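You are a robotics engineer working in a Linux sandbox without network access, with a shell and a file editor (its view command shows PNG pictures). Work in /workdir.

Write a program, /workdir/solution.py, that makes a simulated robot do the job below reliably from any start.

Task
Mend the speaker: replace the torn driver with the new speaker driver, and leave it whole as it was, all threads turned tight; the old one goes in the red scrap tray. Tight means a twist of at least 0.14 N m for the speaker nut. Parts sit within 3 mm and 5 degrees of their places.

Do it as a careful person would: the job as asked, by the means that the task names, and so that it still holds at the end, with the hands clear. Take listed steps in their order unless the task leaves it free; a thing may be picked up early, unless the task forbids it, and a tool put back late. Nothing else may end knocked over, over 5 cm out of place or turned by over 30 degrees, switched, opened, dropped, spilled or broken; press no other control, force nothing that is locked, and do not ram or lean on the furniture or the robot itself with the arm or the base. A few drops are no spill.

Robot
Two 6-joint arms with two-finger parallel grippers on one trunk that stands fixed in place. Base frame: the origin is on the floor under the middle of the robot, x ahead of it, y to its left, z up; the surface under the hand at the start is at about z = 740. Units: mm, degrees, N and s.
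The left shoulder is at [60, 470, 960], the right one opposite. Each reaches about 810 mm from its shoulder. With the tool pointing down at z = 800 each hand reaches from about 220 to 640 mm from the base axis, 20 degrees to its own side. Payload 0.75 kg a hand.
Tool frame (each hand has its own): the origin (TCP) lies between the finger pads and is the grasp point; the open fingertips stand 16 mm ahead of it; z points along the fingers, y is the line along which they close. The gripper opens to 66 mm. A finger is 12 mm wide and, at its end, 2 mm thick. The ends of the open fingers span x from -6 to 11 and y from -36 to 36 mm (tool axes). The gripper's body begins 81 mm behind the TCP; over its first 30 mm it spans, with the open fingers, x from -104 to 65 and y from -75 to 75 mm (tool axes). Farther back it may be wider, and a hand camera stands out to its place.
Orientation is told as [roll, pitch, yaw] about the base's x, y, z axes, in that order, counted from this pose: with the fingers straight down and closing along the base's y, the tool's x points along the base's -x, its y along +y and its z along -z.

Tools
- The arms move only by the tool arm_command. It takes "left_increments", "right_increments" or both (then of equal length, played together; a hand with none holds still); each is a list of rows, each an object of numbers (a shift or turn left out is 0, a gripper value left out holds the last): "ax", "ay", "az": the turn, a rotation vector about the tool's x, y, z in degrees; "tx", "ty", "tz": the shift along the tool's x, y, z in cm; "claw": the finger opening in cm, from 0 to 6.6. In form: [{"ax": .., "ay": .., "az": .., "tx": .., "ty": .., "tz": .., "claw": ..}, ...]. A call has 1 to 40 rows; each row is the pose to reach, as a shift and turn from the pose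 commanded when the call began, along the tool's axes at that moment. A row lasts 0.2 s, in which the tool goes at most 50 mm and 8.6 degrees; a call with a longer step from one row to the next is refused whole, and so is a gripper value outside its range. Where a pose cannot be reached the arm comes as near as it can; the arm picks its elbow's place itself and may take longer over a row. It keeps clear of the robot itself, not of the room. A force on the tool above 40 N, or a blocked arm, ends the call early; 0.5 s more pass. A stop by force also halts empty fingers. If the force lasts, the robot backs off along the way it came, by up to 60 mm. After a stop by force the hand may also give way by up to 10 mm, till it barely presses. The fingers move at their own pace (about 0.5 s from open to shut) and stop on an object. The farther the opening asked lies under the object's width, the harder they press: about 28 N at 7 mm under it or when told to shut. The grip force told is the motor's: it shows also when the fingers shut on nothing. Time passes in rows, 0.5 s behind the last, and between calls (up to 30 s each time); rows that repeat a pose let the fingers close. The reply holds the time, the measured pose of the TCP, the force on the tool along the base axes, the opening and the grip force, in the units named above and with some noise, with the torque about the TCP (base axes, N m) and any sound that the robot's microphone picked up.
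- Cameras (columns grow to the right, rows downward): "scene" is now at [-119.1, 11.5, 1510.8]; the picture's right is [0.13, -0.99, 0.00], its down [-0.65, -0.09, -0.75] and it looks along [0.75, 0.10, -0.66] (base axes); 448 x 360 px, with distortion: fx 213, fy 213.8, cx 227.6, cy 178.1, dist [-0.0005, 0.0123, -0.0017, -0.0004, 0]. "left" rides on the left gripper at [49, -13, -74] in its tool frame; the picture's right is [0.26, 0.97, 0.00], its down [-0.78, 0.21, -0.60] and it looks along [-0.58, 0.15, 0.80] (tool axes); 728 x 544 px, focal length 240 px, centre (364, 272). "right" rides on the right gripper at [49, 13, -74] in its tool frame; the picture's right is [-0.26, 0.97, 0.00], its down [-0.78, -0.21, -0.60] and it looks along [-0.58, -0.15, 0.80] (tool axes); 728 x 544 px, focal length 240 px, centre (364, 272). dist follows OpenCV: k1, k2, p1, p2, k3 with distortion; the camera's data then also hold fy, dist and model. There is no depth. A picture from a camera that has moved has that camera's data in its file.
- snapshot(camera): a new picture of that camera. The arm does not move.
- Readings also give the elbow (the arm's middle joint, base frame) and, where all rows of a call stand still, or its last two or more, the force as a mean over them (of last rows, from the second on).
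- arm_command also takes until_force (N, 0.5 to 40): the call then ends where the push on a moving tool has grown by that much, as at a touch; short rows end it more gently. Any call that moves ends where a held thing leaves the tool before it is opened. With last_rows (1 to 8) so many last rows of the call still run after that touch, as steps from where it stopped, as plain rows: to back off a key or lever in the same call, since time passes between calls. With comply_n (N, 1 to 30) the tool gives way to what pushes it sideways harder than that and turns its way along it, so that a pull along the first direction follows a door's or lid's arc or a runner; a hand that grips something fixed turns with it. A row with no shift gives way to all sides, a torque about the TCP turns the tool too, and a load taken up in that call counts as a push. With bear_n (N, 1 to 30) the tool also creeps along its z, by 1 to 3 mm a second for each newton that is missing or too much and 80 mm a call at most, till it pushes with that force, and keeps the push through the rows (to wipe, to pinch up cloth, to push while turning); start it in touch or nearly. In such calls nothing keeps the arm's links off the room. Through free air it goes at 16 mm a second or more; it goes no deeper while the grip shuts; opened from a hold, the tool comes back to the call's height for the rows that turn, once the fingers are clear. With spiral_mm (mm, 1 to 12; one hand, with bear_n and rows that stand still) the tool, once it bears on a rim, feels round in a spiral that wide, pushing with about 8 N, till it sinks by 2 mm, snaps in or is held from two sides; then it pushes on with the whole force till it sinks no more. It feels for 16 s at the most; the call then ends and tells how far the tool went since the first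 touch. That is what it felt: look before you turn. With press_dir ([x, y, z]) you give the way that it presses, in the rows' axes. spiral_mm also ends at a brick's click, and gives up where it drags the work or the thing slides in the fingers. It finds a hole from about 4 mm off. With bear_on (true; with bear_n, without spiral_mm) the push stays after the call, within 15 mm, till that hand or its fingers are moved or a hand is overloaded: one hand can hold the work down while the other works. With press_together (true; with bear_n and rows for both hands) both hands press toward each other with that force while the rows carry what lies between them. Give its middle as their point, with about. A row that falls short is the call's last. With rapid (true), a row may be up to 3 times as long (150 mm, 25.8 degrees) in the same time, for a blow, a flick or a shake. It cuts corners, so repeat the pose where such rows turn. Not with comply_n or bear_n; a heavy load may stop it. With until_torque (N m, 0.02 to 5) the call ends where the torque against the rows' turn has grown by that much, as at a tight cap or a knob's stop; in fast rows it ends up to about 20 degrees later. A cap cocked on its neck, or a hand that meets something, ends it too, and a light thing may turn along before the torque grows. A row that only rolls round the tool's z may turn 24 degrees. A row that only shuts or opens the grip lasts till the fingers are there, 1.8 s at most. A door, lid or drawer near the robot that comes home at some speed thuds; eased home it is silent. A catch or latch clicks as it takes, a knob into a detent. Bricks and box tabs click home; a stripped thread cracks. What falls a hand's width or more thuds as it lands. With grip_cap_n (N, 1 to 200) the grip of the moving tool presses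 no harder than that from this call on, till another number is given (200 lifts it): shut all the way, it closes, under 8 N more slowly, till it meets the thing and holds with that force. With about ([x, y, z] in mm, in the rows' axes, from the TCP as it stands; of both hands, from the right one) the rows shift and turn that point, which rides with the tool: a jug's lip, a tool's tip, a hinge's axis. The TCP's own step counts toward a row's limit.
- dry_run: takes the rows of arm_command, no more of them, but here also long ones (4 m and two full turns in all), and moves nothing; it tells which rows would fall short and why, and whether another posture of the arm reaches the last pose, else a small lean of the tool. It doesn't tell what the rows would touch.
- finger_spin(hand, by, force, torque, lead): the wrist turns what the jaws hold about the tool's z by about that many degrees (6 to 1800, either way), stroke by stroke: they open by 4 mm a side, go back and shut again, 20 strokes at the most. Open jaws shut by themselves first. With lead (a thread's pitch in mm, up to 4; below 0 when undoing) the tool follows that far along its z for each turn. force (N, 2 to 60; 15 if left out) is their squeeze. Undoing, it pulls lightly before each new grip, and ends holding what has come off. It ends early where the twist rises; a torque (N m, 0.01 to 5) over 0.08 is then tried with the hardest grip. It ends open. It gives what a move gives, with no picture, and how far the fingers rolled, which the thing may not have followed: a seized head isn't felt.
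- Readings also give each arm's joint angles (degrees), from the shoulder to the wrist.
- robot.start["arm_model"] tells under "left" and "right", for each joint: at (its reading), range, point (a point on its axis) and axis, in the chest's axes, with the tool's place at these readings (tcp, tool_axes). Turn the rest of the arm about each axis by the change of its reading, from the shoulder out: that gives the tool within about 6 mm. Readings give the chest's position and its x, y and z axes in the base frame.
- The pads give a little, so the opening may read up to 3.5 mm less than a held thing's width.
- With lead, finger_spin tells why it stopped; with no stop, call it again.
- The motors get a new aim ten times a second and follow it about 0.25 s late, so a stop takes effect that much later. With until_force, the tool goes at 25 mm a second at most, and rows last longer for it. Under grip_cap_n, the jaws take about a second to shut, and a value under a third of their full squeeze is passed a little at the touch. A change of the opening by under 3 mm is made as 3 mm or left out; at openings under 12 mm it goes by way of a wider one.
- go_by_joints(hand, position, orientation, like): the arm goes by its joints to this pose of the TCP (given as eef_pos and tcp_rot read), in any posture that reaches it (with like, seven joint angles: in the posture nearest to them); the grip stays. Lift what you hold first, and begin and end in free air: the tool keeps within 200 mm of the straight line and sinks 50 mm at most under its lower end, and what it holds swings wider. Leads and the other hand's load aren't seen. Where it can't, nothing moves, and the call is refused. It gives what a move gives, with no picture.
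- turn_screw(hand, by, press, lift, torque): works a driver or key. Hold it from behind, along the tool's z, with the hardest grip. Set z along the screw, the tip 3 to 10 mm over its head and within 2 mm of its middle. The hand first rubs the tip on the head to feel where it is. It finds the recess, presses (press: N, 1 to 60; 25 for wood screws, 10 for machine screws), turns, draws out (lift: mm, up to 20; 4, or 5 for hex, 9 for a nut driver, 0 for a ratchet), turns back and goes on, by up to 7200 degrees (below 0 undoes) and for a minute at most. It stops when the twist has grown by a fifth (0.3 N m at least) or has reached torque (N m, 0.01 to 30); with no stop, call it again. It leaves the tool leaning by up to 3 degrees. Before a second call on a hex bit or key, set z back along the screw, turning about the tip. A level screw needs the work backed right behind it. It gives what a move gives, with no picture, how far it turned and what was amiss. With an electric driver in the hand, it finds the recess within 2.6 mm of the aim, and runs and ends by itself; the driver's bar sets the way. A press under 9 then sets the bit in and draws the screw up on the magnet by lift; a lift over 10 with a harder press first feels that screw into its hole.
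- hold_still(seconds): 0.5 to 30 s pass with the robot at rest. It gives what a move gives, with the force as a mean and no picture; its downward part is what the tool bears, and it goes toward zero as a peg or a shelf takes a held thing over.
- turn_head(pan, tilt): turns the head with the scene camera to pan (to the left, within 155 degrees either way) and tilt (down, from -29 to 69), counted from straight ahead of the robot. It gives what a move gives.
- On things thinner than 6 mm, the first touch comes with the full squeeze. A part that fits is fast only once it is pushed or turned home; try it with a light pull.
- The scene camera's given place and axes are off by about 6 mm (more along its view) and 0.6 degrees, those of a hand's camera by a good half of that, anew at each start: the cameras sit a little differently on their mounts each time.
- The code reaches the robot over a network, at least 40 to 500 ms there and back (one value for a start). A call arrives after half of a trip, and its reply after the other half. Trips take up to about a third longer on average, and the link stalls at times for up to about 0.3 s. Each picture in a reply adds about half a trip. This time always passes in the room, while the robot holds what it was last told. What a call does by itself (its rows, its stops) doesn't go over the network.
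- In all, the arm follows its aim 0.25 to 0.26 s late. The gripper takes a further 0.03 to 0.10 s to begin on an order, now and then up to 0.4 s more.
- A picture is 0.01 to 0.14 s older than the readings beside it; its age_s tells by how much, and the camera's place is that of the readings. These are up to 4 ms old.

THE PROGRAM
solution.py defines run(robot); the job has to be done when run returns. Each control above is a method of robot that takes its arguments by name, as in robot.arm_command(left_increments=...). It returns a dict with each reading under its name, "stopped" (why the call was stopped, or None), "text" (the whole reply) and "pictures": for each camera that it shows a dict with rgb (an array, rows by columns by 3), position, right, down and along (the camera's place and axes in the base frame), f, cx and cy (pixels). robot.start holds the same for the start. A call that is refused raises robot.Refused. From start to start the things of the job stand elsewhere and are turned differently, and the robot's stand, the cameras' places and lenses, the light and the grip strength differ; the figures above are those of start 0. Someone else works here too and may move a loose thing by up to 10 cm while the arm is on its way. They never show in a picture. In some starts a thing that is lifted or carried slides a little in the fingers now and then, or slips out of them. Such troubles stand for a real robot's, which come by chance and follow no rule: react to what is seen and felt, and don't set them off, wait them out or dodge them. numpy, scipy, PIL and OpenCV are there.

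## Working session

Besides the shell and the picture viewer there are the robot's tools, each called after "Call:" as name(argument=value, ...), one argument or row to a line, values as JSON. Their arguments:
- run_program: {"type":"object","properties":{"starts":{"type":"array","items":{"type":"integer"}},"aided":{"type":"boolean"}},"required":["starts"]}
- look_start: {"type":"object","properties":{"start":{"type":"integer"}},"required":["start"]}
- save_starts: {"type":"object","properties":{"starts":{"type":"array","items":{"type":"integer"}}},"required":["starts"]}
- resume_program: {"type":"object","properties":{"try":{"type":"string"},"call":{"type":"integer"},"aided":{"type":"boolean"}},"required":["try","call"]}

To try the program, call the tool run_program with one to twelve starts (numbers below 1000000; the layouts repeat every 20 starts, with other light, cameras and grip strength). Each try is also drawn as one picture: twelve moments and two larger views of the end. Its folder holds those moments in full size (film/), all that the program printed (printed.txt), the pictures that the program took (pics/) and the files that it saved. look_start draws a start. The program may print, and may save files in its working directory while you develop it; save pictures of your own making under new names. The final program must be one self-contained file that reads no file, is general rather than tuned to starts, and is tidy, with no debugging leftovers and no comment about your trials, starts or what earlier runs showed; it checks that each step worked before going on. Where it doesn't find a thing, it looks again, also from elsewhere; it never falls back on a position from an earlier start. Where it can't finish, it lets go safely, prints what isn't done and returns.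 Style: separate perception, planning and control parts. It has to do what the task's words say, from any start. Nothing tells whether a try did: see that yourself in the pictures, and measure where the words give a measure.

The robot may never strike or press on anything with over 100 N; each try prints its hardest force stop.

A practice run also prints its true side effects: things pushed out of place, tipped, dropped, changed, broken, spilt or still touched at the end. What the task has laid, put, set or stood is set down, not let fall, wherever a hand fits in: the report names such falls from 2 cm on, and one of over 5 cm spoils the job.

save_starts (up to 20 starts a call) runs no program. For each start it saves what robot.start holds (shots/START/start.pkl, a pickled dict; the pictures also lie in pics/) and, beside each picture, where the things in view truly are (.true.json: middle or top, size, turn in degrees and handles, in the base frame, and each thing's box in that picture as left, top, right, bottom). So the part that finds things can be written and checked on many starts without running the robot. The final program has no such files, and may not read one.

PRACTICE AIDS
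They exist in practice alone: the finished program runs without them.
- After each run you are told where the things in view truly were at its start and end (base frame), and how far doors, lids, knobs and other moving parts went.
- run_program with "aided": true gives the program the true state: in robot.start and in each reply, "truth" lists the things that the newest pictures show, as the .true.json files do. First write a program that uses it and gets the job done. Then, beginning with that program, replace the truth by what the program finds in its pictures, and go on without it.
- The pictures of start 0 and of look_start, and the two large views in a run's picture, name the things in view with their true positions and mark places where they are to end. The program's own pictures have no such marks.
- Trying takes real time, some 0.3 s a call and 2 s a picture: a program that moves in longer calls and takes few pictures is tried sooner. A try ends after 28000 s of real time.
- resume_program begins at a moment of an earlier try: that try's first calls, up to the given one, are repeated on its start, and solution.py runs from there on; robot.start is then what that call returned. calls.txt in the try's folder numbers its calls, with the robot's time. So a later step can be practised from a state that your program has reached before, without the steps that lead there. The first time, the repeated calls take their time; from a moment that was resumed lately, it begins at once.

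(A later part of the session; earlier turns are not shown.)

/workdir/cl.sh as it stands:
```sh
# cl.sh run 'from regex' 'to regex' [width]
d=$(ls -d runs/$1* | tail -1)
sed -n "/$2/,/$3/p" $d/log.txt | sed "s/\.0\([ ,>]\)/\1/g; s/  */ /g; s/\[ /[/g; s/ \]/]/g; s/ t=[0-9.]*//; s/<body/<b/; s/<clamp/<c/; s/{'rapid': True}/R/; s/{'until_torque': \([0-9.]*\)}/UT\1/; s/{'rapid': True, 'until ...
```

```bash
cd /workdir; cp -r src src_bak9; for d in runs/038_*; do echo "== $d"; grep -n 'TROUBLE' $d/log.txt | cut -c1-200; done; sh cl.sh 038_start122 'STEP 2' 'STEP 4' 250 | head -120
```

```text
== runs/038_start120
350:TROUBLE the torn driver slipped out of the fingers 
468:TROUBLE the clamp plate slipped out of the fingers 
== runs/038_start121
287:TROUBLE the clamp plate slipped out of the fingers 
382:TROUBLE the clamp plate has been moved 
755:TROUBLE the fingers did not hold the nut 
== runs/038_start122
115:TROUBLE the left hand was stopped 
121:TROUBLE the left hand was stopped 
127:TROUBLE the left hand was stopped 
141:TROUBLE the speaker was not where it had been 
193:TROUBLE the speaker was not found 
236:TROUBLE the speaker was not found 
279:TROUBLE the speaker was not found 
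322:TROUBLE the speaker was not found 
365:TROUBLE the speaker was not found 
408:TROUBLE the speaker was not found 
451:TROUBLE the speaker was not found 
== runs/038_start123
790:TROUBLE the grille has been moved 
793:TROUBLE the grille is out of reach 
== runs/038_start124
== runs/038_start126
200:TROUBLE the nut slipped out of the fingers 
443:TROUBLE the nut is out of reach 
457:TROUBLE the left hand has come down on something 
460:TROUBLE the nut is out of reach 
474:TROUBLE the left hand has come down on something 
477:TROUBLE the nut is out of reach 
== runs/038_start129
192:TROUBLE the nut slipped out of the fingers 
336:TROUBLE the torn driver slipped out of the fingers 
== runs/038_start131
392:TROUBLE the clamp plate does not keep its place 
644:TROUBLE a nut did not grow tight 
== runs/038_start132
505:TROUBLE the nut was not where it had been 
669:TROUBLE the fingers did not hold the nut 
== runs/038_start135
460:TROUBLE the nut slipped out of the fingers 
759:TROUBLE the fingers did not hold the nut 
811:TROUBLE the fingers did not hold the nut 
902:TROUBLE the fingers did not hold the nut 
== runs/038_start138
== runs/038_start139
775:TROUBLE a nut did not grow tight 
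==== STEP 2 taking the grille off call 42 real 136 cpu 15
 l #43 n=17 p=[336.6 468.6 1000.2] q6=5 lag=[0. -0.1 -0.8 -0.7 0.1 0.6] F=[0.7 0.1 -1.4] T=[0.03 -0.04 -0.1] w=65.8 g=0 <b 354 89 789 y-90 t0> <grille 354 89 817 y-90 t0>
 r #44 n=20 p=[292.7 -35.4 943.3] q6=0 lag=[0.3 0.6 -1.8 0.8 0.2 -0.7] F=[-2.6 -4.1 -0.5] T=[-0.05 0.03 -0.01] w=66 g=0.1 <b 354 89 789 y-90 t0> <grille 354 89 817 y-90 t0>
SEE 12 r speaker n=124 share=0.99 shape 0 step [-12.6 6.2 7. 0.3 -2.3 5.5] surprise 6
 r #46 n=19 p=[337.7 -466.3 992.8] q6=-5 lag=[0.3 0.5 -1.4 -1.8 1. 0.5] F=[-4.2 0.8 -2.2] T=[0.02 -0.09 -0.03] w=66 g=0.1 <b 354 89 789 y-90 t0> <grille 354 89 817 y-90 t0>
 l #47 n=24 p=[359. 68.4 908.6] q6=133 lag=[0.2 0.5 -0.4 1. 0.1 -0.1] F=[-3.7 4.8 -1.3] T=[-0.03 -0.1 -0.01] w=65.8 g=0 <b 354 89 789 y-90 t0> <grille 354 89 817 y-90 t0>
SEE 13 l speaker n=92 share=1.00 shape 0 step [-1.5 -0.3 0.1 -0.1 0.1 0.] surprise 1
 l #49 n=3 p=[362.7 94.3 863.2] q6=125 lag=[-0.2 0.2 1.2 0.4 -0.4 -0.8] F=[0.5 0.1 2.] T=[0.09 0.02 0.02] w=65.8 g=0 <b 354 89 789 y-90 t0> <grille 354 89 817 y-90 t0>
SEE 14 l speaker n=81 share=0.99 shape 0 step [-0.1 0.2 0.1 0.1 -0.1 0.] surprise 0
 l #51 n=19 p=[357.4 97.4 860.9] q6=126 lag=[-0.1 -0.1 -0.2 0.4 -0.2 -0.7] F=[1.8 -1.7 0.4] T=[0.02 0.05 -0.06] w=65.8 g=0 <b 354 89 789 y-90 t0> <grille 354 89 817 y-90 t0>
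 l #52 n=19 p=[358.3 96.8 862.] q6=125 lag=[0.1 -0. -0.2 -0.4 0.1 0.5] F=[2.3 -2.2 -0.3] T=[0.08 0.04 -0.07] w=65.8 g=0.1 <b 354 89 789 y-90 t0> <grille 354 89 817 y-90 t0>
 r #53 n=19 p=[359.9 -79.2 879.7] q6=-105 lag=[0.7 0.6 -0.8 0.7 -0.2 0.2] F=[-3.6 -2.3 1.9] T=[-0.04 0.04 0.02] w=66 g=0.1 <b 354 89 789 y-90 t0> <grille 354 89 817 y-90 t0>
SEE 15 r speaker n=95 share=0.96 shape 0 step [7.6 1.8 4. 1.7 -1.4 -0.6] surprise 5
 r #55 n=7 p=[356.9 -29.8 822.6] q6=-138 lag=[0.7 0.7 -0.1 1.4 0.5 -0.6] F=[-2.5 -2.8 1.8] T=[0. 0.06 0.04] w=66 g=0 <b 354 89 789 y-90 t0> <grille 354 89 817 y-90 t0>
SEE 16 r speaker n=40 share=0.90 shape 0 step [-1.2 1.9 1.3 1.5 0.1 0.8] surprise 3
 r #57 n=19 p=[357.5 -28.9 827.] q6=-140 lag=[0.5 -0. 0.4 -0.2 -0.1 -0.2] F=[0.9 0.9 -0.8] T=[-0.04 0. 0.02] w=66 g=0 <b 354 89 789 y-90 t0> <grille 354 89 817 y-90 t0>
 r #58 n=20 p=[353.1 -28.9 823.6] q6=-140 lag=[0.2 -0.1 0. -0.2 0.1 0.5] F=[0. 0. -1.5] T=[0. 0.01 -0.02] w=66 g=0.1 <b 354 89 789 y-90 t0> <grille 354 89 817 y-90 t0>
 r #59 n=19 p=[351.8 -27.9 824.5] q6=-139 lag=[-0.1 0. 0. 0.1 0.2 -0.4] F=[-2.3 -1.1 -0.2] T=[-0.03 0. -0.03] w=66 g=0 <b 354 89 789 y-90 t0> <grille 354 89 817 y-90 t0>
 r #60 n=11 p=[351.7 36.8 776.] q6=-138 lag=[0.2 0.5 -0.5 -0.5 0.1 0.8] F=[-3.3 -4.2 3.2] T=[0.03 -0.03 0.11] w=66 g=0.1 <b 354 89 789 y-90 t0> <grille 354 89 817 y-90 t0>
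 r #61 n=2 p=[351.9 37.2 776.2] q6=-138 lag=[0.2 0.5 -0.2 0.1 0.2 0.] F=[-2.1 -4.6 3.3] T=[0.02 0.22 0.22] w=55.7 g=32.8 <b 355 89 789 y-90 t0> <grille 355 89 817 y-90 t0>
 r #62 n=3 p=[351.8 37.3 776.1] q6=-138 lag=[0.2 1.8 0.6 -0.3 -0.7 0.] F=[-2.3 -6.1 15.4] T=[-0.24 0.31 0.3] w=55.7 g=32.7 <b 355 89 789 y-90 t0> <grille 355 89 817 y-90 t0>
SEE 17 l speaker n=74 share=0.93 shape 0 step [0.8 0.5 -0.1 0.1 -0.1 0.2] surprise 0
 l #64 n=19 p=[352. 91.5 862.] q6=125 lag=[-0.1 -0. -0.1 0.1 -0.1 -0.1] F=[0. 0. 0.5] T=[0.06 0.03 -0.03] w=65.8 g=0 <b 355 89 789 y-90 t0> <grille 355 89 817 y-90 t0>
 l #65 n=19 p=[352.9 91.8 861.9] q6=125 lag=[0. -0. -0.2 -0. 0. -0.1] F=[0.3 -1. -1.5] T=[0.08 0.04 0.02] w=65.8 g=0 <b 355 89 789 y-90 t0> <grille 355 89 817 y-90 t0>
 l #66 n=5 p=[354.5 89.8 841.6] q6=123 lag=[0.3 0.8 0.3 -0.1 -0. -0.] F=[1. -0.5 2.6] T=[0.04 0.06 -0.01] w=65.8 g=0 <b 355 89 789 y-90 t0> <grille 355 89 817 y-90 t0>
 ASTRIDE [1. -1.2 1.4 -0.4 -0.2 -0.1] [-1.6 1. 0.8]
 l #67 n=24 p=[355.3 90.1 821.6] q6=121 lag=[0. -0.1 0.2 0.1 0.3 0.1] F=[2.1 -2.3 -1.6] T=[0.01 0.03 -0.07] w=65.8 g=0.1 <b 355 90 789 y-90 t0> <grille 355 90 817 y-90 t0>
 l #68 n=2 p=[353.8 89.8 821.5] q6=122 lag=[-0.2 -0. 0.1 0.4 -0.3 -0.5] F=[-0.2 -0.4 0.] T=[-0.34 0.14 -0.2] w=55.1 g=32.8 <b 355 90 789 y-90 t0> <grille 355 90 817 y-90 t0>
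 l #69 n=2 p=[353.8 89.8 821.5] q6=121 lag=[-0.2 -0.7 -0.4 0.4 -0.4 -0.3] F=[0.8 -0.7 -4.9] T=[0.36 -0.15 0.12] w=55.1 g=32.9 <b 355 90 789 y-90 t0> <grille 355 90 817 y-90 t0>
 r #70 n=3 p=[352. 38.1 775.9] q6=-137 lag=[0.1 2.7 1.5 -0.5 -1.4 -0.3] F=[-4.5 -4.9 19.5] T=[0.41 -0.31 -0.4] w=55.7 g=33.5 <b 355 90 789 y-90 t0> <grille 355 90 817 y-90 t0>
 l #71 n=2 p=[353.8 89.8 821.5] q6=121 lag=[-0.1 -1. -0.5 0.3 -0.6 -0.2] F=[-0.9 -0.3 -10.1] T=[-0.19 -0.04 0.01] w=55.1 g=33.1 <b 355 90 789 y-90 t0> <grille 355 90 817 y-90 t0>
 l #72 n=2 p=[354.5 89.6 824.] q6=122 lag=[-0.1 -1. -0.5 0.5 -0.9 -0.4] F=[-1.2 2.6 -3.7] T=[0.1 0.11 0.07] w=55.1 g=32.9 heard: pop <b 355 90 789 y-90 t0> <grille 356 89 820 y-90 t0>
 l #73 n=27 p=[353.6 90.3 872.8] q6=126 lag=[0. -0.2 -0.1 -0. -0.2 0.] F=[1.1 -1.2 -1.7] T=[0.07 0.06 0.01] w=55.3 g=33 <b 355 90 789 y-90 t0> <grille 355 89 841 y-90 t3>
 r #74 n=3 p=[352.2 37.9 776.2] q6=-137 lag=[0.2 0.4 0.1 0.6 0.1 -0.6] F=[-2.4 -4.2 3.5] T=[0.07 -0.19 -0.06] w=55.7 g=33.6 <b 355 90 789 y-90 t0> <grille 355 89 841 y-90 t3>
 r #75 n=2 p=[352.6 37.8 776.2] q6=-137 lag=[0.2 0.5 0.1 0.8 0.4 -0.8] F=[-1.2 -1.4 1.4] T=[0.03 0.01 0.05] w=65.8 g=0.1 <b 355 90 789 y-90 t0> <grille 355 90 841 y-90 t3>
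 r #76 n=13 p=[354.4 -68.5 866.5] q6=-135 lag=[0.1 -0.7 0.3 -0.2 -0.4 0.6] F=[3.3 4.6 -3.7] T=[-0.08 -0.07 -0.06] w=65.8 g=0.1 <b 355 90 789 y-90 t0> <grille 355 90 841 y-90 t3>
 r #77 n=24 p=[337.3 -470.8 998.] q6=-9 lag=[0.7 -0.3 -1. -1.4 0.5 1.3] F=[-0.2 0.2 -2.6] T=[0.05 -0.07 0.08] w=65.8 g=0.1 <b 355 90 789 y-90 t0> <grille 355 90 841 y-90 t3>
 l #78 n=15 p=[471.6 218.8 823.3] q6=96 lag=[1. 4. 1.2 -1.4 -1.8 -0.9] F=[-9. 8.7 35.9] T=[-0.06 1.13 -0.03] w=56.2 g=32.8 <b 425 129 779 y-89 t102> <grille 470 214 798 y-87 t17>
SEE 18 l grille n=61 share=0.77 held [-0.9 3.9 22.4 -5.4 12.3 -3.]
 l #80 n=11 p=[473.9 212.8 816.] q6=115 lag=[0. 0. 0. 0. 0. 0.] F=[-1.8 0.6 4.4] T=[0.05 0.02 0.01] w=61.2 g=32.7 stopped in row 11 (left hand): the force on the tool passed its limit at 40 N  <b 424 129 779 y-89 t102> <grille 474 213 796 y-87 t19>
TROUBLE the left hand was stopped 
 l #81 n=2 p=[474.1 212.7 817.5] q6=115 lag=[0.1 -0.1 0.1 -0.2 -0.5 0.1] F=[-3.3 1.7 4.6] T=[-0.07 0. 0.01] w=60.2 g=33.1 <b 424 129 779 y-89 t102> <grille 474 212 796 y-88 t18>
 l #82 n=3 p=[473. 214.1 844.3] q6=117 lag=[0.1 -1.2 -0.3 0.2 -0.1 0.3] F=[0.7 -0.1 -3.4] T=[-0.05 -0.08 -0.03] w=58.3 g=32.9 <b 418 128 778 y-89 t90> <grille 473 214 821 y-89 t17>
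 l #83 n=9 p=[469.6 221.6 830.3] q6=116 lag=[1.1 2.3 1.1 -0.2 -0.6 -0.1] F=[1.7 -0.5 3.2] T=[0.01 0.21 0.05] w=58.4 g=32.8 <b 423 128 779 y-89 t99> <grille 470 222 806 y-91 t14>
SEE 19 l grille n=62 share=0.90 held [7.5 3.4 -2.7 -7.5 14.7 0.7]
 l #85 n=11 p=[468.3 219.5 819.6] q6=142 lag=[0. 0. 0. 0. 0. 0.] F=[-0.1 -0.4 3.3] T=[0.25 0.18 -0.07] w=58.6 g=32.9 stopped in row 11 (left hand): the force on the tool passed its limit at 45 N  <b 424 128 779 y-89 t102> <grille 472 223 797 y-92 t17
TROUBLE the left hand was stopped 
 l #86 n=2 p=[468.2 219.5 819.6] q6=141 lag=[0.1 -0.1 -0.1 -0.2 -0. 0.2] F=[0.8 -0.7 1.3] T=[0.05 0.22 -0.01] w=58.6 g=32.9 <b 424 128 779 y-89 t102> <grille 472 223 797 y-92 t17>
 l #87 n=3 p=[465.7 220.7 846.3] q6=140 lag=[0. -0.9 -0.9 0.2 0.4 -0.8] F=[-0.1 0.2 -4.3] T=[-0.04 -0.09 0.04] w=58.6 g=32.7 <b 418 128 778 y-90 t90> <grille 469 224 823 y-92 t17>
 l #88 n=9 p=[465.5 216.1 821.1] q6=144 lag=[0.2 1.6 0.8 0.1 0.1 -0.3] F=[-0.7 0. 13.6] T=[-0.15 0.38 0.2] w=58.6 g=32.4 <b 423 128 779 y-90 t98> <grille 469 219 798 y-93 t18>
SEE 20 l grille n=62 share=0.94 held [9.4 0.2 -2.9 -0.9 17.3 -0.4]
 l #90 n=11 p=[467.1 210.8 823.] q6=155 lag=[0. 0. 0. 0. 0. 0.] F=[-0.7 -1.2 5.9] T=[-0.02 0.41 -0.01] w=58.6 g=33.1 stopped in row 11 (left hand): the force on the tool passed its limit at 40 N  <b 423 128 779 y-91 t101> <grille 472 219 799 y-94 t17
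TROUBLE the left hand was stopped 
 l #91 n=2 p=[467. 210.8 823.1] q6=155 lag=[0. -0.1 -0. -0.2 -0.1 0.1] F=[-0.6 0.2 2.5] T=[-0.04 0.19 -0.04] w=58.6 g=32.9 <b 423 128 779 y-91 t100> <grille 472 219 799 y-94 t17>
 l #92 n=3 p=[466. 211.9 850.2] q6=153 lag=[0.1 -1.3 -0.3 -0. -0.1 -0.4] F=[-1. -0.4 -3.5] T=[-0.02 -0.11 0.01] w=58.7 g=32.9 <b 418 128 778 y-91 t90> <grille 471 220 826 y-94 t17>
 l #93 n=29 p=[494.7 230.9 826.9] q6=30 lag=[0.8 2.3 0.8 -0.9 0.5 0.3] F=[-1.8 4. 19.2] T=[0.17 0.04 0.21] w=58.3 g=32.6 <b 422 128 779 y-91 t99> <grille 499 230 803 y173 t21>
SEE 21 l grille n=35 share=0.86 held [7.1 -1. 1. 1.2 24.1 0.9]
 l #95 n=28 p=[487.5 230.3 813.2] q6=176 lag=[-0. 2.3 1.8 -2.1 -1.1 1.6] F=[-3.8 1. 26.1] T=[0.14 0.05 0.77] w=55.4 g=31.1 <b 420 128 778 y-91 t94> <grille 498 231 801 y-180 t21>
 l #96 n=3 p=[487.6 230.5 813.1] q6=176 lag=[0.1 2.6 1.9 -1.3 -1.5 1.1] F=[-1.6 0.5 28.3] T=[-0.1 -0.07 0.64] w=55.4 g=31.2 <b 420 128 778 y-91 t94> <grille 498 231 801 y-180 t21>
 l #97 n=2 p=[483. 234.6 805.] q6=175 lag=[-0. -0.5 -0.4 -1.8 0.4 1.5] F=[-0.5 0.6 1.7] T=[-0.23 0.37 -0.07] w=66 g=0 <b 418 128 778 y-91 t90> <grille 499 234 802 y-179 t21>
 l #98 n=6 p=[479.2 236.9 842.9] q6=161 lag=[-0.1 -1.3 -0.4 1.7 0.4 -1.2] F=[3. -3.1 -2.5] T=[0.05 -0.07 0.02] w=66 g=0.1 <b 418 128 778 y-91 t90> <grille 495 235 801 y-177 t23>
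==== STEP 3 bringing the new driver within reach call 98 real 394 cpu 23
==== STEP 4 taking the first nut off call 98 real 394 cpu 23
```

```bash
cd /workdir; f(){ sed -n "$2p" runs/038_start$1/log.txt | sed "s/\.0\([ ,>]\)/\1/g; s/  */ /g; s/\[ /[/g; s/ \]/]/g; s/ t=[0-9.]*//; s/<body/<b/; s/<clamp[^>]*>//; s/{'rapid': True}/R/" | grep -v '^ at \|proud' | cut -c1-${3:-250}; echo; }; f 121 738,755; f 132 652,669; f 135 744,759; f 135 798,811; f 135 888,902
```

```text
 l #472 n=6 p=[346.3 173.6 838.3] q6=86 lag=[-0.1 0.3 0. 0.3 0.4 -1.8] F=[-1.4 1. -0.2] T=[-0.12 -0.12 0.3] w=19.6 g=32.8 <b 339 96 790 y-90 t1>  <nut 338 166 826 y-68 t1>
 l #473 n=6 p=[351.3 177.7 839.6] q6=82 lag=[0. 0. 0. 0. 0. 0.] F=[1.7 -0.6 0.6] T=[0.04 0.04 -0.01] w=0 g=24.8 stopped in row 5 (left hand): the held thing left the tool <b 338 96 789 y-88 t0>  <nut 335 166 826 y-66 t0>
 l #474 n=2 p=[350.7 177.5 839.6] q6=82 lag=[0. 0. -0. -0.2 -0. 0.1] F=[-0.4 -0.3 -0.5] T=[-0.01 -0.11 0.] w=38.1 g=0 <b 338 96 789 y-88 t0>  <nut 335 166 826 y-66 t0>
 l #475 n=4 p=[348.9 179.1 861.2] q6=82 lag=[-0. -0.9 -0.6 -0.2 0.1 -0.4] F=[-0.2 0.1 -3.2] T=[-0.02 -0.02 0.04] w=38.1 g=0 <b 338 96 789 y-88 t0>  <nut 335 166 826 y-66 t0>
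 l #476 n=17 p=[343.8 107.9 899.5] q6=1 lag=[0.4 0.3 -0.4 -0.2 -0.3 -0.7] F=[-3.8 4.2 -0.8] T=[-0.04 -0.03 0.08] w=65.9 g=0 <b 338 96 789 y-88 t0>  <nut 335 166 826 y-66 t0>
SEE 75 l speaker n=138 share=0.96 shape 0 step [-10.2 -10.4 1. -0.1 0. 3.9] surprise 19
 l #478 n=26 p=[334.5 169.7 868.3] q6=139 lag=[-0.2 -0.7 0.2 -0.3 -0.2 0.4] F=[3.9 -4.8 -1.8] T=[0.06 0.03 -0.05] w=65.9 g=0.1 <b 338 96 789 y-88 t0>  <nut 335 166 826 y-66 t0> <nut 340 26 826 y-146 t0>
SEE 76 l speaker n=79 share=0.89 shape 0 step [0.7 -0.1 0. 0.3 -0.4 -0.] surprise 2
SEE 77 l nut n=29 share=0.72 part [6.3 2. -12.5 -0.4 7.5 -0.]
 l #480 n=2 p=[333.1 147. 888.6] q6=142 lag=[0.4 0.6 -0.9 -0.3 0.4 0.4] F=[-3.1 4.6 -0.8] T=[-0.04 0. -0.09] w=65.9 g=0.1 <b 338 96 789 y-88 t0>  <nut 335 166 826 y-66 t0>
SEE 78 l speaker n=106 share=0.90 shape 0 step [-0.1 0.5 -0.7 0.2 -0. -0.] surprise 1
SEE 79 l nut n=29 share=1.00 part [0.5 0.5 -1. -0.8 -0.4 0.]
TROUBLE the fingers did not hold the nut 

 l #425 n=6 p=[322.8 164. 839.] q6=99 lag=[-0.1 0.3 0.1 -0.2 0.1 -1.3] F=[-0.2 -1.1 3.5] T=[-0.03 -0.03 0.1] w=19.5 g=33.2 <b 331 95 789 y-89 t0>  <nut 329 165 826 y-23 t0> <nut 332 25 826 y178 t0>
 l #426 n=6 p=[321.5 163.6 839.1] q6=95 lag=[-0. 0.3 0.2 -0.4 -0.1 -0.5] F=[-0.9 0.4 0.8] T=[-0.1 -0.03 -0.05] w=18.5 g=32.6 <b 331 96 789 y-89 t0>  <nut 329 166 826 y-23 t0> <nut 333 26 826 y178 t0>
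 l #427 n=2 p=[321.7 163.6 838.8] q6=95 lag=[-0. -0. 0. 0.1 0. -0.5] F=[0.8 -1.6 -0.6] T=[-0.01 -0.06 -0.14] w=38.5 g=0 <b 331 96 789 y-89 t0>  <nut 329 166 826 y-23 t0> <nut 333 26 826 y178 t0>
 l #428 n=4 p=[320. 165.2 861.] q6=95 lag=[-0. -0.9 -0.4 0.1 -0. -0.6] F=[-0.9 0.4 -3.7] T=[-0.05 -0.04 -0.08] w=38.5 g=0 <b 331 96 789 y-89 t0>  <nut 329 166 826 y-23 t0> <nut 333 26 826 y178 t0>
 l #429 n=20 p=[318.9 94.9 900.] q6=-1 lag=[0.5 0.4 -0.4 0.1 -0.1 -1.3] F=[-3.1 4.9 -1.1] T=[-0.04 0. 0.04] w=66 g=0 <b 331 96 789 y-89 t0>  <nut 329 166 826 y-23 t0> <nut 333 26 826 y178 t0>
SEE 73 l speaker n=168 share=0.88 shape 0 step [10.5 7.8 0.9 -0.1 -1.1 2.6] surprise 14
 l #431 n=26 p=[323.2 169.7 868.6] q6=139 lag=[-0.5 -0.8 0.4 0.2 -0.1 -0.2] F=[3.5 -5. -0.7] T=[0.03 0.03 -0.03] w=66 g=0.1 <b 331 96 789 y-89 t0>  <nut 329 166 826 y-23 t0> <nut 333 26 826 y178 t0>
SEE 74 l speaker n=79 share=0.89 shape 0 step [2. -2. 1.3 -0. -0.5 0.1] surprise 4
SEE 75 l nut n=28 share=0.68 part [7.1 0.6 -13.9 0.3 1.8 0.]
 l #433 n=2 p=[322.5 149.2 889.4] q6=141 lag=[0.4 0.4 -0.5 -0. 0.1 0.] F=[-3.7 4.8 -0.2] T=[0. -0.05 -0.06] w=66 g=0 <b 331 96 789 y-89 t0>  <nut 329 166 826 y-23 t0> <nut 333 26 826 y178 t0>
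SEE 76 l speaker n=109 share=0.89 shape 0 step [-0.6 -0. -0.9 0.1 0.1 -0.1] surprise 1
SEE 77 l nut n=30 share=1.00 part [-0.1 -0.8 -0.7 1. -1. -0.]
TROUBLE the fingers did not hold the nut 

 l #476 n=6 p=[359. 169.8 839.7] q6=86 lag=[0.1 0.5 0.1 0. 0.3 -0.9] F=[-0.4 0.9 3.] T=[-0.09 -0.02 -0.02] w=18.9 g=32.9 <b 336 89 789 y-102 t1>  <nut 350 157 826 y-88 t1>
 l #477 n=2 p=[358.8 169.5 839.7] q6=86 lag=[-0. 0. -0. -0.1 0. -0.3] F=[1.9 -1.4 0.1] T=[0.03 0.07 -0.05] w=38.1 g=0 <b 337 89 789 y-102 t0>  <nut 352 157 826 y-88 t0>
 l #478 n=4 p=[357.2 171.3 860.9] q6=86 lag=[0. -0.8 -0.8 -0.2 0.5 -0.5] F=[0.1 -0.2 -3.8] T=[-0.04 -0.04 0.] w=38.1 g=0 <b 337 89 789 y-102 t0>  <nut 352 157 826 y-88 t0>
 l #479 n=18 p=[340.2 101.9 899.8] q6=-2 lag=[0.3 0.4 -0.6 0.1 0.3 -1.] F=[-3.8 4.9 -0.9] T=[-0.08 0. 0.05] w=66 g=0 <b 337 89 789 y-102 t0>  <nut 352 157 826 y-88 t0>
SEE 78 l speaker n=154 share=0.92 shape 0 step [-2.5 -5.7 0.7 0.2 0.3 1.8] surprise 4
 l #481 n=23 p=[354.7 164.7 868.1] q6=122 lag=[-0.2 -0.8 0.3 0. -0.1 0.1] F=[3.8 -3.6 -1.3] T=[0.03 0.01 -0.09] w=66 g=0 <b 337 89 789 y-102 t0>  <nut 352 157 826 y-88 t0> <nut 322 20 826 y151 t0>
SEE 79 l speaker n=78 share=0.90 shape 0 step [-0.7 -2.9 0.3 -0.1 -0.3 -0.1] surprise 14
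SEE 80 l nut n=28 share=0.86 part [3.9 0.3 -6.3 -8.2 -9.3 -0.2]
 l #483 n=2 p=[347.3 142.4 889.3] q6=125 lag=[0.3 0.4 -0.4 -0.1 0. 0.] F=[-4.7 4.3 0.] T=[-0.07 -0.01 -0.07] w=66 g=0 <b 337 89 789 y-102 t0>  <nut 352 157 826 y-88 t0>
SEE 81 l speaker n=106 share=0.93 shape 0 step [0.1 0.2 -1.1 0.2 -0.1 -0.1] surprise 1
SEE 82 l nut n=29 share=0.97 part [1.9 0.6 -3.6 -1.3 -0.3 -0.]
TROUBLE the fingers did not hold the nut 

 l #508 n=2 p=[357.8 173.4 838.3] q6=88 lag=[0. -0. 0. -0.1 -0. 0.1] F=[-0.3 -0.9 -1.] T=[-0.02 -0.06 0.01] w=38.1 g=0.1 <b 335 87 789 y-101 t0>  <nut 348 155 826 y-87 t0>
 l #509 n=4 p=[357.2 175.7 860.3] q6=88 lag=[0.1 -0.8 -0.6 0.1 0.3 0.] F=[1. 0.1 -2.7] T=[-0.08 -0.06 -0.02] w=38.1 g=0 <b 335 87 789 y-101 t0>  <nut 348 155 826 y-87 t0>
 l #510 n=18 p=[340.9 104.8 899.5] q6=-3 lag=[0.3 0.4 -0.6 0.2 0.3 -0.5] F=[-2.8 4.2 0.1] T=[-0.06 -0.03 0.03] w=66 g=0.1 <b 335 87 789 y-101 t0>  <nut 348 155 826 y-87 t0>
SEE 85 l speaker n=127 share=0.97 shape 0 step [-6. -10.9 0. 0.1 -0. 1.5] surprise 35
 l #512 n=24 p=[349.4 161.6 867.5] q6=124 lag=[-0.3 -0.9 0.3 0.1 0.2 0.5] F=[4.1 -5.6 -0.4] T=[0.07 0.04 -0.09] w=66 g=0 <b 335 87 789 y-101 t0>  <nut 348 155 826 y-87 t0> <nut 321 18 826 y152 t0>
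SEE 86 l speaker n=78 share=0.92 shape 0 step [0.3 -3.3 0.3 -0.2 -0.2 -0.1] surprise 11
SEE 87 l nut n=28 share=0.64 part [5.9 1.8 -12.9 -2.3 -1.6 0.]
 l #514 n=2 p=[343.3 138.5 889.4] q6=127 lag=[0.2 0.3 -0.3 0.1 0.4 0.2] F=[-3.7 4.2 -0.4] T=[-0.06 -0.03 -0.03] w=66 g=0.1 <b 335 87 789 y-101 t0>  <nut 348 155 826 y-87 t0>
SEE 88 l speaker n=109 share=0.93 shape 0 step [-0.5 0.1 -1.5 0.2 0.1 -0.1] surprise 2
SEE 89 l nut n=30 share=1.00 part [1.5 0.6 -3.2 -1.1 -0.3 -0.]
TROUBLE the fingers did not hold the nut 

 l #559 n=6 p=[354.5 169.9 838.5] q6=99 lag=[0.1 0.3 0.1 -0.1 0.3 -1.4] F=[1.4 -1.3 3.] T=[-0.02 0.04 0.15] w=19.2 g=33.7 <b 334 86 789 y-101 t1>  <nut 348 155 826 y-89 t1>
 l #560 n=6 p=[354.8 170.1 838.8] q6=95 lag=[0.1 0.4 0.1 -0.2 0.2 -0.9] F=[-1.4 0.9 0.1] T=[-0.09 -0.26 0.13] w=18.6 g=33 <b 334 86 789 y-101 t1>  <nut 347 155 826 y-89 t1>
 l #561 n=2 p=[354.4 170.1 838.7] q6=95 lag=[0. -0. 0. -0.1 -0.1 -0.] F=[-0.1 0. 0.8] T=[0.02 -0.07 -0.08] w=37.8 g=0.1 <b 335 86 789 y-101 t0>  <nut 349 155 826 y-89 t0>
 l #562 n=4 p=[353. 171.9 859.7] q6=96 lag=[0.1 -1. -0.5 -0.2 0.1 -0.5] F=[0.2 -0.3 -2.7] T=[-0.04 -0.06 -0.06] w=37.8 g=0.1 <b 335 86 789 y-101 t0>  <nut 349 155 826 y-89 t0>
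 l #563 n=20 p=[341.2 101. 899.7] q6=-2 lag=[0.4 0.1 -0.1 -0.1 -0.3 -1.] F=[-3.8 4.7 -0.5] T=[-0.04 0. 0.08] w=65.7 g=0 <b 335 86 789 y-101 t0>  <nut 349 155 826 y-89 t0>
SEE 92 l speaker n=131 share=0.96 shape 0 step [-5.2 -5.7 0.1 0.3 -0. -0.3] surprise 7
 l #565 n=24 p=[349.2 164. 867.5] q6=124 lag=[-0.2 -0.8 0.2 -0.1 0.1 0.2] F=[3.3 -4.3 -1.3] T=[0.07 0.01 -0.06] w=65.7 g=0.1 <b 335 86 789 y-101 t0>  <nut 349 155 826 y-89 t0> <nut 321 18 826 y151 t0>
SEE 93 l speaker n=78 share=0.92 shape 0 step [0.4 -3.4 0.1 -0.1 -0.3 -0.1] surprise 13
SEE 94 l nut n=28 share=0.86 part [3.4 0. -4.6 -5.1 -13.5 -0.2]
TROUBLE the fingers did not hold the nut 
```

```bash
cd /workdir; f(){ sed -n "$2p" runs/038_start$1/log.txt | sed "s/\.0\([ ,>]\)/\1/g; s/  */ /g; s/\[ /[/g; s/ \]/]/g; s/ t=[0-9.]*//; s/<body/<b/; s/<clamp[^>]*>//; s/{'rapid': True}/R/" | grep -v 'proud' | cut -c1-${3:-250}; echo; }; f 126 438,505 230
```

```text
 l #292 n=1 p=[348.3 84.1 858.] q6=146 lag=[-0.4 -0.8 0.3 0.1 0.4 -0.2] F=[3. -5. -2.] T=[-0.04 -0.06 0.03] w=65.9 g=0 <b 344 85 789 y-89 t0> 
SEE 61 l speaker n=136 share=0.96 shape 0 step [0.2 -0.6 -0.1 0.1 -0.2 -0.2] surprise 0
 at [348.2 81.7 750.] 91 off [0.9 0.6 -0.7 -2.2 -0.8 -1.7] err [4.2 -3.3] -0.0
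SEE 62 l clamp plate n=136 share=0.97 part [0. -0. -0.1 -0.5 -0.1 -0.]
==== STEP 11 screwing the first nut on call 293 real 1112 cpu 56
TROUBLE the nut is out of reach 
 l #294 n=2 p=[347.9 84.7 858.3] q6=146 lag=[0.1 0.1 -0.2 0.1 -0.1 -0.1] F=[-1.3 2.5 -0.6] T=[0.07 0.03 -0.04] w=65.9 g=0 <b 344 85 789 y-89 t0>  <nut 223 -21 756 y-72 t0>
 l #295 n=3 p=[346.3 86.4 885.3] q6=146 lag=[0.1 -1. -0.4 -0. -0.1 -0.1] F=[0.3 0.1 -2.6] T=[-0.04 -0.06 -0.04] w=65.9 g=0.1 <b 344 85 789 y-89 t0>  <nut 223 -21 756 y-72 t0>
 l #296 n=34 p=[348.4 109.8 913.3] q6=-36 lag=[-0.2 -0.7 0.2 -0.1 0.1 -0.1] F=[4.6 -6.3 -1.8] T=[0.09 0.01 0.05] w=65.9 g=0.1 <b 344 85 789 y-89 t0>  <nut 223 -21 756 y-72 t0>
SEE 63 l speaker n=141 share=0.99 shape 0 step [2.1 3.1 0.2 0.2 -0.2 0.1] surprise 5
 at [349.3 83. 750.] 91 off [0.9 0.6 -0.8 -1.9 -0.8 -1.8] err [5.3 -2.] 0.0
 l #298 n=3 p=[347.9 82.5 861.] q6=-34 lag=[0.3 0.9 -0.9 -0. 0. 0.6] F=[-3.6 5.9 0.6] T=[0.07 0.06 -0.06] w=65.9 g=0 <b 344 85 789 y-89 t0>  <nut 247 150 756 y-106 t0>
SEE 64 l speaker n=137 share=0.86 shape 0 step [-0.3 -0. 0.3 -0.1 -0. -0.] surprise 1
 at [348.9 83.3 750.] 90.9 off [0.9 0.6 -0.7 -1.9 -0.8 -1.9] err [4.9 -1.7] -0.1
 l #300 n=19 p=[349.2 80.1 863.2] q6=-34 lag=[0.1 0. 0. -0.1 0.1 0.1] F=[-0.8 1.9 -2.1] T=[0.1 -0.02 0.] w=65.9 g=0 <b 344 85 789 y-89 t0>  <nut 247 150 756 y-106 t0>
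 settle [-0.3 0.2 -0.2 0.1 -0. 0.]
 l #301 n=5 p=[351.3 78.4 844.1] q6=-34 lag=[0.3 0.8 0.7 0. -0.2 0.3] F=[1.1 0. 1.7] T=[-0.01 0.06 -0.05] w=65.9 g=0.1 <b 344 85 789 y-89 t0>  <nut 247 150 756 y-106 t0>
 ASTRIDE [2.4 -1.9 3.1 -0.3 -0.5 -0.] [1.9 -2.4 3.1]
 l #302 n=30 p=[353.5 74.9 812.9] q6=-34 lag=[0. 1.2 0.9 0. -0.5 0.1] F=[0.6 -1.9 12.] T=[0.18 0.56 -0.08] w=65.9 g=0.3 <b 344 85 789 y-89 t0>  <nut 247 150 756 y-106 t0>
TROUBLE the left hand has come down on something 
 l #303 n=2 p=[353.4 74.8 814.] q6=-34 lag=[-0. 0. 0.2 -0. -0.4 0.1] F=[-2.2 4.9 0.1] T=[-0.04 -0.08 0.02] w=65.9 g=0 <b 344 85 789 y-89 t0>  <nut 247 150 756 y-106 t0>
 l #304 n=3 p=[353.8 75.6 844.] q6=-34 lag=[0. -0.8 -0.2 0.2 0. 0.1] F=[0.2 -0.4 -3.5] T=[-0.05 -0.03 -0.04] w=65.9 g=0.1 <b 344 85 789 y-89 t0>  <nut 247 150 756 y-106 t0>
TROUBLE the nut is out of reach 
 l #305 n=2 p=[353.8 76.1 844.4] q6=-34 lag=[0. 0.1 -0. 0.1 -0.1 -0.] F=[-2. 1.7 -0.6] T=[-0.03 -0.06 -0.04] w=65.9 g=0.1 <b 344 85 789 y-89 t0>  <nut 247 150 756 y-106 t0>
 l #306 n=3 p=[353.7 77. 873.3] q6=-34 lag=[0.1 -0.9 -0.2 0.1 0. 0.] F=[0.5 0.8 -4.] T=[-0.07 -0.08 -0.02] w=65.9 g=0.1 <b 344 85 789 y-89 t0>  <nut 247 150 756 y-106 t0>
 l #307 n=3 p=[349.4 107.1 915.] q6=-36 lag=[-0.5 -1. 1. 0.3 -0. -0.3] F=[4.6 -5.1 -0.3] T=[-0.08 -0.03 0.06] w=65.9 g=0 <b 344 85 789 y-89 t0>  <nut 247 150 756 y-106 t0>
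SEE 65 l speaker n=142 share=1.00 shape 0 step [0.2 0.6 0.6 0. -0.1 0.] surprise 0
 at [348.9 83.6 750.] 91 off [0.9 0.6 -0.7 -1.9 -0.8 -1.9] err [4.9 -1.4] -0.0
 l #309 n=3 p=[347. 82.4 861.2] q6=-34 lag=[0.2 0.8 -0.7 0.3 -0.2 0.4] F=[-3.1 5.5 0.5] T=[0.01 0.06 -0.08] w=65.9 g=0.1 <b 344 85 789 y-89 t0>  <nut 247 150 756 y-106 t0>
SEE 66 l speaker n=137 share=0.91 shape 0 step [-0.1 -0.5 0.1 -0.1 -0.1 -0.] surprise 1
 at [348.6 83.6 750.] 90.9 off [0.9 0.6 -0.7 -1.8 -0.8 -2.] err [4.6 -1.4] -0.1
 l #311 n=19 p=[348.1 81.3 861.5] q6=-34 lag=[-0. -0.1 -0.1 0.1 -0.1 -0.] F=[-0.3 -0.7 -0.5] T=[0.1 0.02 0.01] w=65.9 g=0.1 <b 344 85 789 y-89 t0>  <nut 247 150 756 y-106 t0>
 settle [0.5 -0.7 1.5 -0.3 -0.1 0.]
 l #312 n=5 p=[349.7 78.5 843.] q6=-34 lag=[-0.1 0.7 0.7 0.3 -0.3 -0.] F=[0.2 -0.8 2.1] T=[0.07 0.1 0.05] w=65.9 g=0.1 <b 344 85 789 y-89 t0>  <nut 247 150 756 y-106 t0>
 ASTRIDE [1.1 -2. 2. -0.2 -0.3 -0.1] [2.1 -1.1 2.]
 l #313 n=30 p=[352.9 76.2 812.8] q6=-34 lag=[0.1 1.4 0.4 -0.1 -0.1 0.1] F=[1.1 -0.1 12.3] T=[0.28 0.47 -0.06] w=65.9 g=0.5 <b 344 85 789 y-89 t0>  <nut 247 150 756 y-106 t0>
TROUBLE the left hand has come down on something 
 l #314 n=2 p=[353.1 76.2 813.] q6=-34 lag=[0. -0. 0. 0. -0. 0.] F=[0.7 -0.2 1.5] T=[0.08 0.15 -0.03] w=65.9 g=0.4 <b 344 85 789 y-89 t0>  <nut 247 150 756 y-106 t0>
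 l #315 n=3 p=[352. 78.3 841.8] q6=-34 lag=[0. -0.5 -1. 0.1 0.6 -0.] F=[-0.6 0.2 -3.2] T=[-0.07 -0.05 -0.06] w=65.9 g=0.1 <b 344 85 789 y-89 t0>  <nut 247 150 756 y-106 t0>
TROUBLE the nut is out of reach 
 l #316 n=2 p=[352.4 78.5 842.2] q6=-34 lag=[0. 0.1 -0. 0.1 0. -0.] F=[-1.2 1.4 -1.1] T=[-0.08 0. -0.05] w=65.9 g=0.1 <b 344 85 789 y-89 t0>  <nut 247 150 756 y-106 t0>
 l #317 n=3 p=[352.1 78.9 872.9] q6=-34 lag=[0. -0.5 -0.5 0. 0.4 -0.] F=[-0.3 0.1 -3.2] T=[-0.04 -0.08 -0.04] w=65.9 g=0 <b 344 85 789 y-89 t0>  <nut 247 150 756 y-106 t0>
 l #318 n=3 p=[349.4 108.1 916.7] q6=-36 lag=[-0.3 -0.6 0.7 -0.1 0.3 -0.3] F=[3.5 -4.4 -1.7] T=[-0.04 -0.03 0.06] w=65.9 g=0.1 <b 344 85 789 y-89 t0>  <nut 247 150 756 y-106 t0>
SEE 67 l speaker n=142 share=0.99 shape 0 step [-0. 0.2 0.4 0. -0. 0.] surprise 0
 at [348.5 83.6 750.] 90.9 off [0.9 0.6 -0.7 -1.8 -0.8 -2.] err [4.5 -1.4] -0.1
 l #320 n=3 p=[349.1 80.1 864.5] q6=-34 lag=[0.3 0.8 -0. -0.2 -0.3 0.3] F=[-3.1 4.3 0.9] T=[0.05 0.06 -0.06] w=65.9 g=0 <b 344 85 789 y-89 t0>  <nut 247 150 756 y-106 t0>
SEE 68 l speaker n=134 share=0.88 shape 0 step [-0.3 -0.5 -0.1 -0.1 0. 0.] surprise 1
 at [348.3 83.5 750.] 90.9 off [0.9 0.6 -0.7 -1.8 -0.8 -2.1] err [4.3 -1.5] -0.1
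 l #322 n=19 p=[349.7 79. 865.2] q6=-34 lag=[0. 0.1 0.3 0.1 -0. -0.1] F=[2.5 -3.7 -0.8] T=[0.06 0.01 -0.01] w=65.9 g=0.1 <b 344 85 789 y-89 t0>  <nut 247 150 756 y-106 t0>
 settle [-1.4 1.5 -2.2 0.3 0.3 -0.1]
 l #323 n=19 p=[348.5 79.9 863.9] q6=-34 lag=[0. 0. 0.2 -0.1 -0.1 0.4] F=[1.2 -0.3 -0.1] T=[-0.02 -0.05 0.03] w=65.9 g=0 <b 344 85 789 y-89 t0>  <nut 247 150 756 y-106 t0>
 settle [-0.1 0.6 -0.9 0.1 -0. 0.3]
 l #324 n=5 p=[349.4 80. 842.9] q6=-33 lag=[0. 1. 0.2 -0. -0. 0.2] F=[0.5 -1. 2.1] T=[0.05 0.08 -0.05] w=65.9 g=0.2 <b 344 85 789 y-89 t0>  <nut 247 150 756 y-106 t0>
 ASTRIDE [1. -0.5 1.9 -0.2 -0.3 0.1] [0.5 -1. 1.9]
 l #325 n=30 p=[348.8 80. 799.1] q6=-34 lag=[0. -0.1 0.3 -0. -0.2 0.2] F=[-1.2 0.9 -0.5] T=[-0.07 -0.02 -0.02] w=65.9 g=0.1 <b 344 85 789 y-89 t0>  <nut 247 150 756 y-106 t0>
 settle [-0.4 0.5 -0.1 -0. -0. 0.2]
 l #326 n=2 p=[348. 79.7 799.1] q6=-34 lag=[-0.1 -0. 0.1 0.1 -0.1 -0.1] F=[-0.5 1.2 0.] T=[-0.23 -0.01 -0.14] w=55.9 g=32.8 <b 345 85 789 y-89 t0>  <nut 247 150 756 y-106 t0>
SEE 69 l speaker n=130 share=0.67 held [-0.6 0. 0.3 0.6 -0.7 -0.]
 l #328 n=23 p=[348.4 78.3 815.6] q6=-33 lag=[-0.1 -0.7 -0.7 0.1 0.3 -0.4] F=[0.8 -2. -7.6] T=[0.07 0.06 0.02] w=55.9 g=33 <b 346 83 806 y-88 t0> 
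 l #329 n=5 p=[359. 90.6 820.] q6=-35 lag=[0. 0.4 -0.2 0. -0. 0.1] F=[-0.5 -0.1 -4.3] T=[-0.01 0.02 -0.03] w=55.9 g=33.6 <b 356 96 810 y-89 t1> 
SEE 70 l speaker n=130 share=0.65 held [-0.1 0. 0.1 0. -0.1 -0.]
 l #331 n=9 p=[355.1 88. 800.8] q6=-35 lag=[0.2 0.3 -0.3 0.1 0.1 -0.4] F=[-2. 0.9 -4.3] T=[-0.06 -0.04 0.03] w=55.9 g=33.1 <b 353 93 791 y-89 t1>  <nut 247 150 756 y-106 t0>
 l #332 n=3 p=[354.6 88.5 799.4] q6=-35 lag=[0.1 1.5 0.2 0.1 0.3 -0.5] F=[2.2 -0.7 10.1] T=[0.29 0.36 0.11] w=55.9 g=33.2 <b 352 94 790 y-89 t1>  <nut 247 150 756 y-106 t0>
 l #333 n=2 p=[355. 89.2 795.8] q6=-35 lag=[0. -0.4 -0. 0.1 0.3 0.1] F=[3.2 -3.8 -1.1] T=[0.07 0.05 -0.01] w=65.9 g=0.1 <b 353 94 789 y-89 t0>  <nut 247 150 756 y-106 t0>
 l #334 n=9 p=[354.4 91.4 863.9] q6=-35 lag=[0.1 -0.7 -0.6 0.3 0.1 -0.7] F=[-1.2 -0.4 -2.5] T=[-0.07 -0.03 0.04] w=65.9 g=0 <b 353 94 789 y-89 t0>  <nut 247 150 756 y-106 t0>
 l #335 n=3 p=[353.5 93. 912.7] q6=-35 lag=[0.1 -0.7 -0.6 0.2 0.2 -0.6] F=[0.6 -0.3 -3.1] T=[-0.06 -0.03 0.05] w=65.9 g=0.1 <b 353 94 789 y-89 t0>  <nut 247 150 756 y-106 t0>
SEE 71 l speaker n=154 share=1.00 shape 0 step [2.3 0.5 0.2 0.1 -0.1 0.] surprise 1
 at [357.6 92. 750.] 90.1 off [0.9 0.6 -0.7 -1.8 -0.7 -2.1] err [4.6 -2.] -0.9
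```

```bash
cd /workdir && wc -l src/* && cat b.sh final.sh && ls runs | tail -30
```

```text
    92 src/05_debug.py
   215 src/10_geometry.py
   114 src/20_camera.py
   215 src/22_parts.py
    96 src/23_kit.py
   217 src/24_fit.py
   104 src/26_survey.py
   141 src/28_sight.py
   296 src/30_plan.py
   275 src/40_control.py
   248 src/44_mechanic.py
   595 src/48_repair.py
  2608 total
# b.sh [run dir] [step] [stop] [hook file]
cd /workdir
cat src/10_geometry.py src/05_debug.py src/[2-5]*.py > solution.py
if [ -n "$1" ] && [ "$1" != "-" ]; then f=$(ls -d runs/$1*| head -1)/ck$(printf %02d $2).pkl; sed -i "s#^RESUME=None#RESUME='/workdir/$f'#" solution.py; echo $f; grep "==== STEP $2 " $(dirname $f)/log.txt; fi
if [ -n "$3" ]; then sed -i "s#^STOP=99#STOP=$3#" solution.py; fi
if [ -n "$4" ]; then sed -i "s#^HOOK=None#HOOK='/workdir/dev/$4.py'#" solution.py; fi
python3 -m py_compile solution.py
# builds the final solution.py (no debugging) from src/
cd /workdir
cat src/10_geometry.py src/[2-5]*.py | grep -v '# DBG$' > solution.py
python3 -m py_compile solution.py && python3 -m pyflakes solution.py 2>/dev/null; grep -n 'note(\|DBG\|verify(\|show(' solution.py; wc -l solution.py
034_start85
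034_start87
034_start92
034_start93
035_start93
036_start105
036_start107
036_start108
036_start110
036_start111
036_start113
036_start114
036_start115
036_start116
036_start117
036_start118
036_start119
037_start117
038_start120
038_start121
038_start122
038_start123
038_start124
038_start126
038_start129
038_start131
038_start132
038_start135
038_start138
038_start139
```

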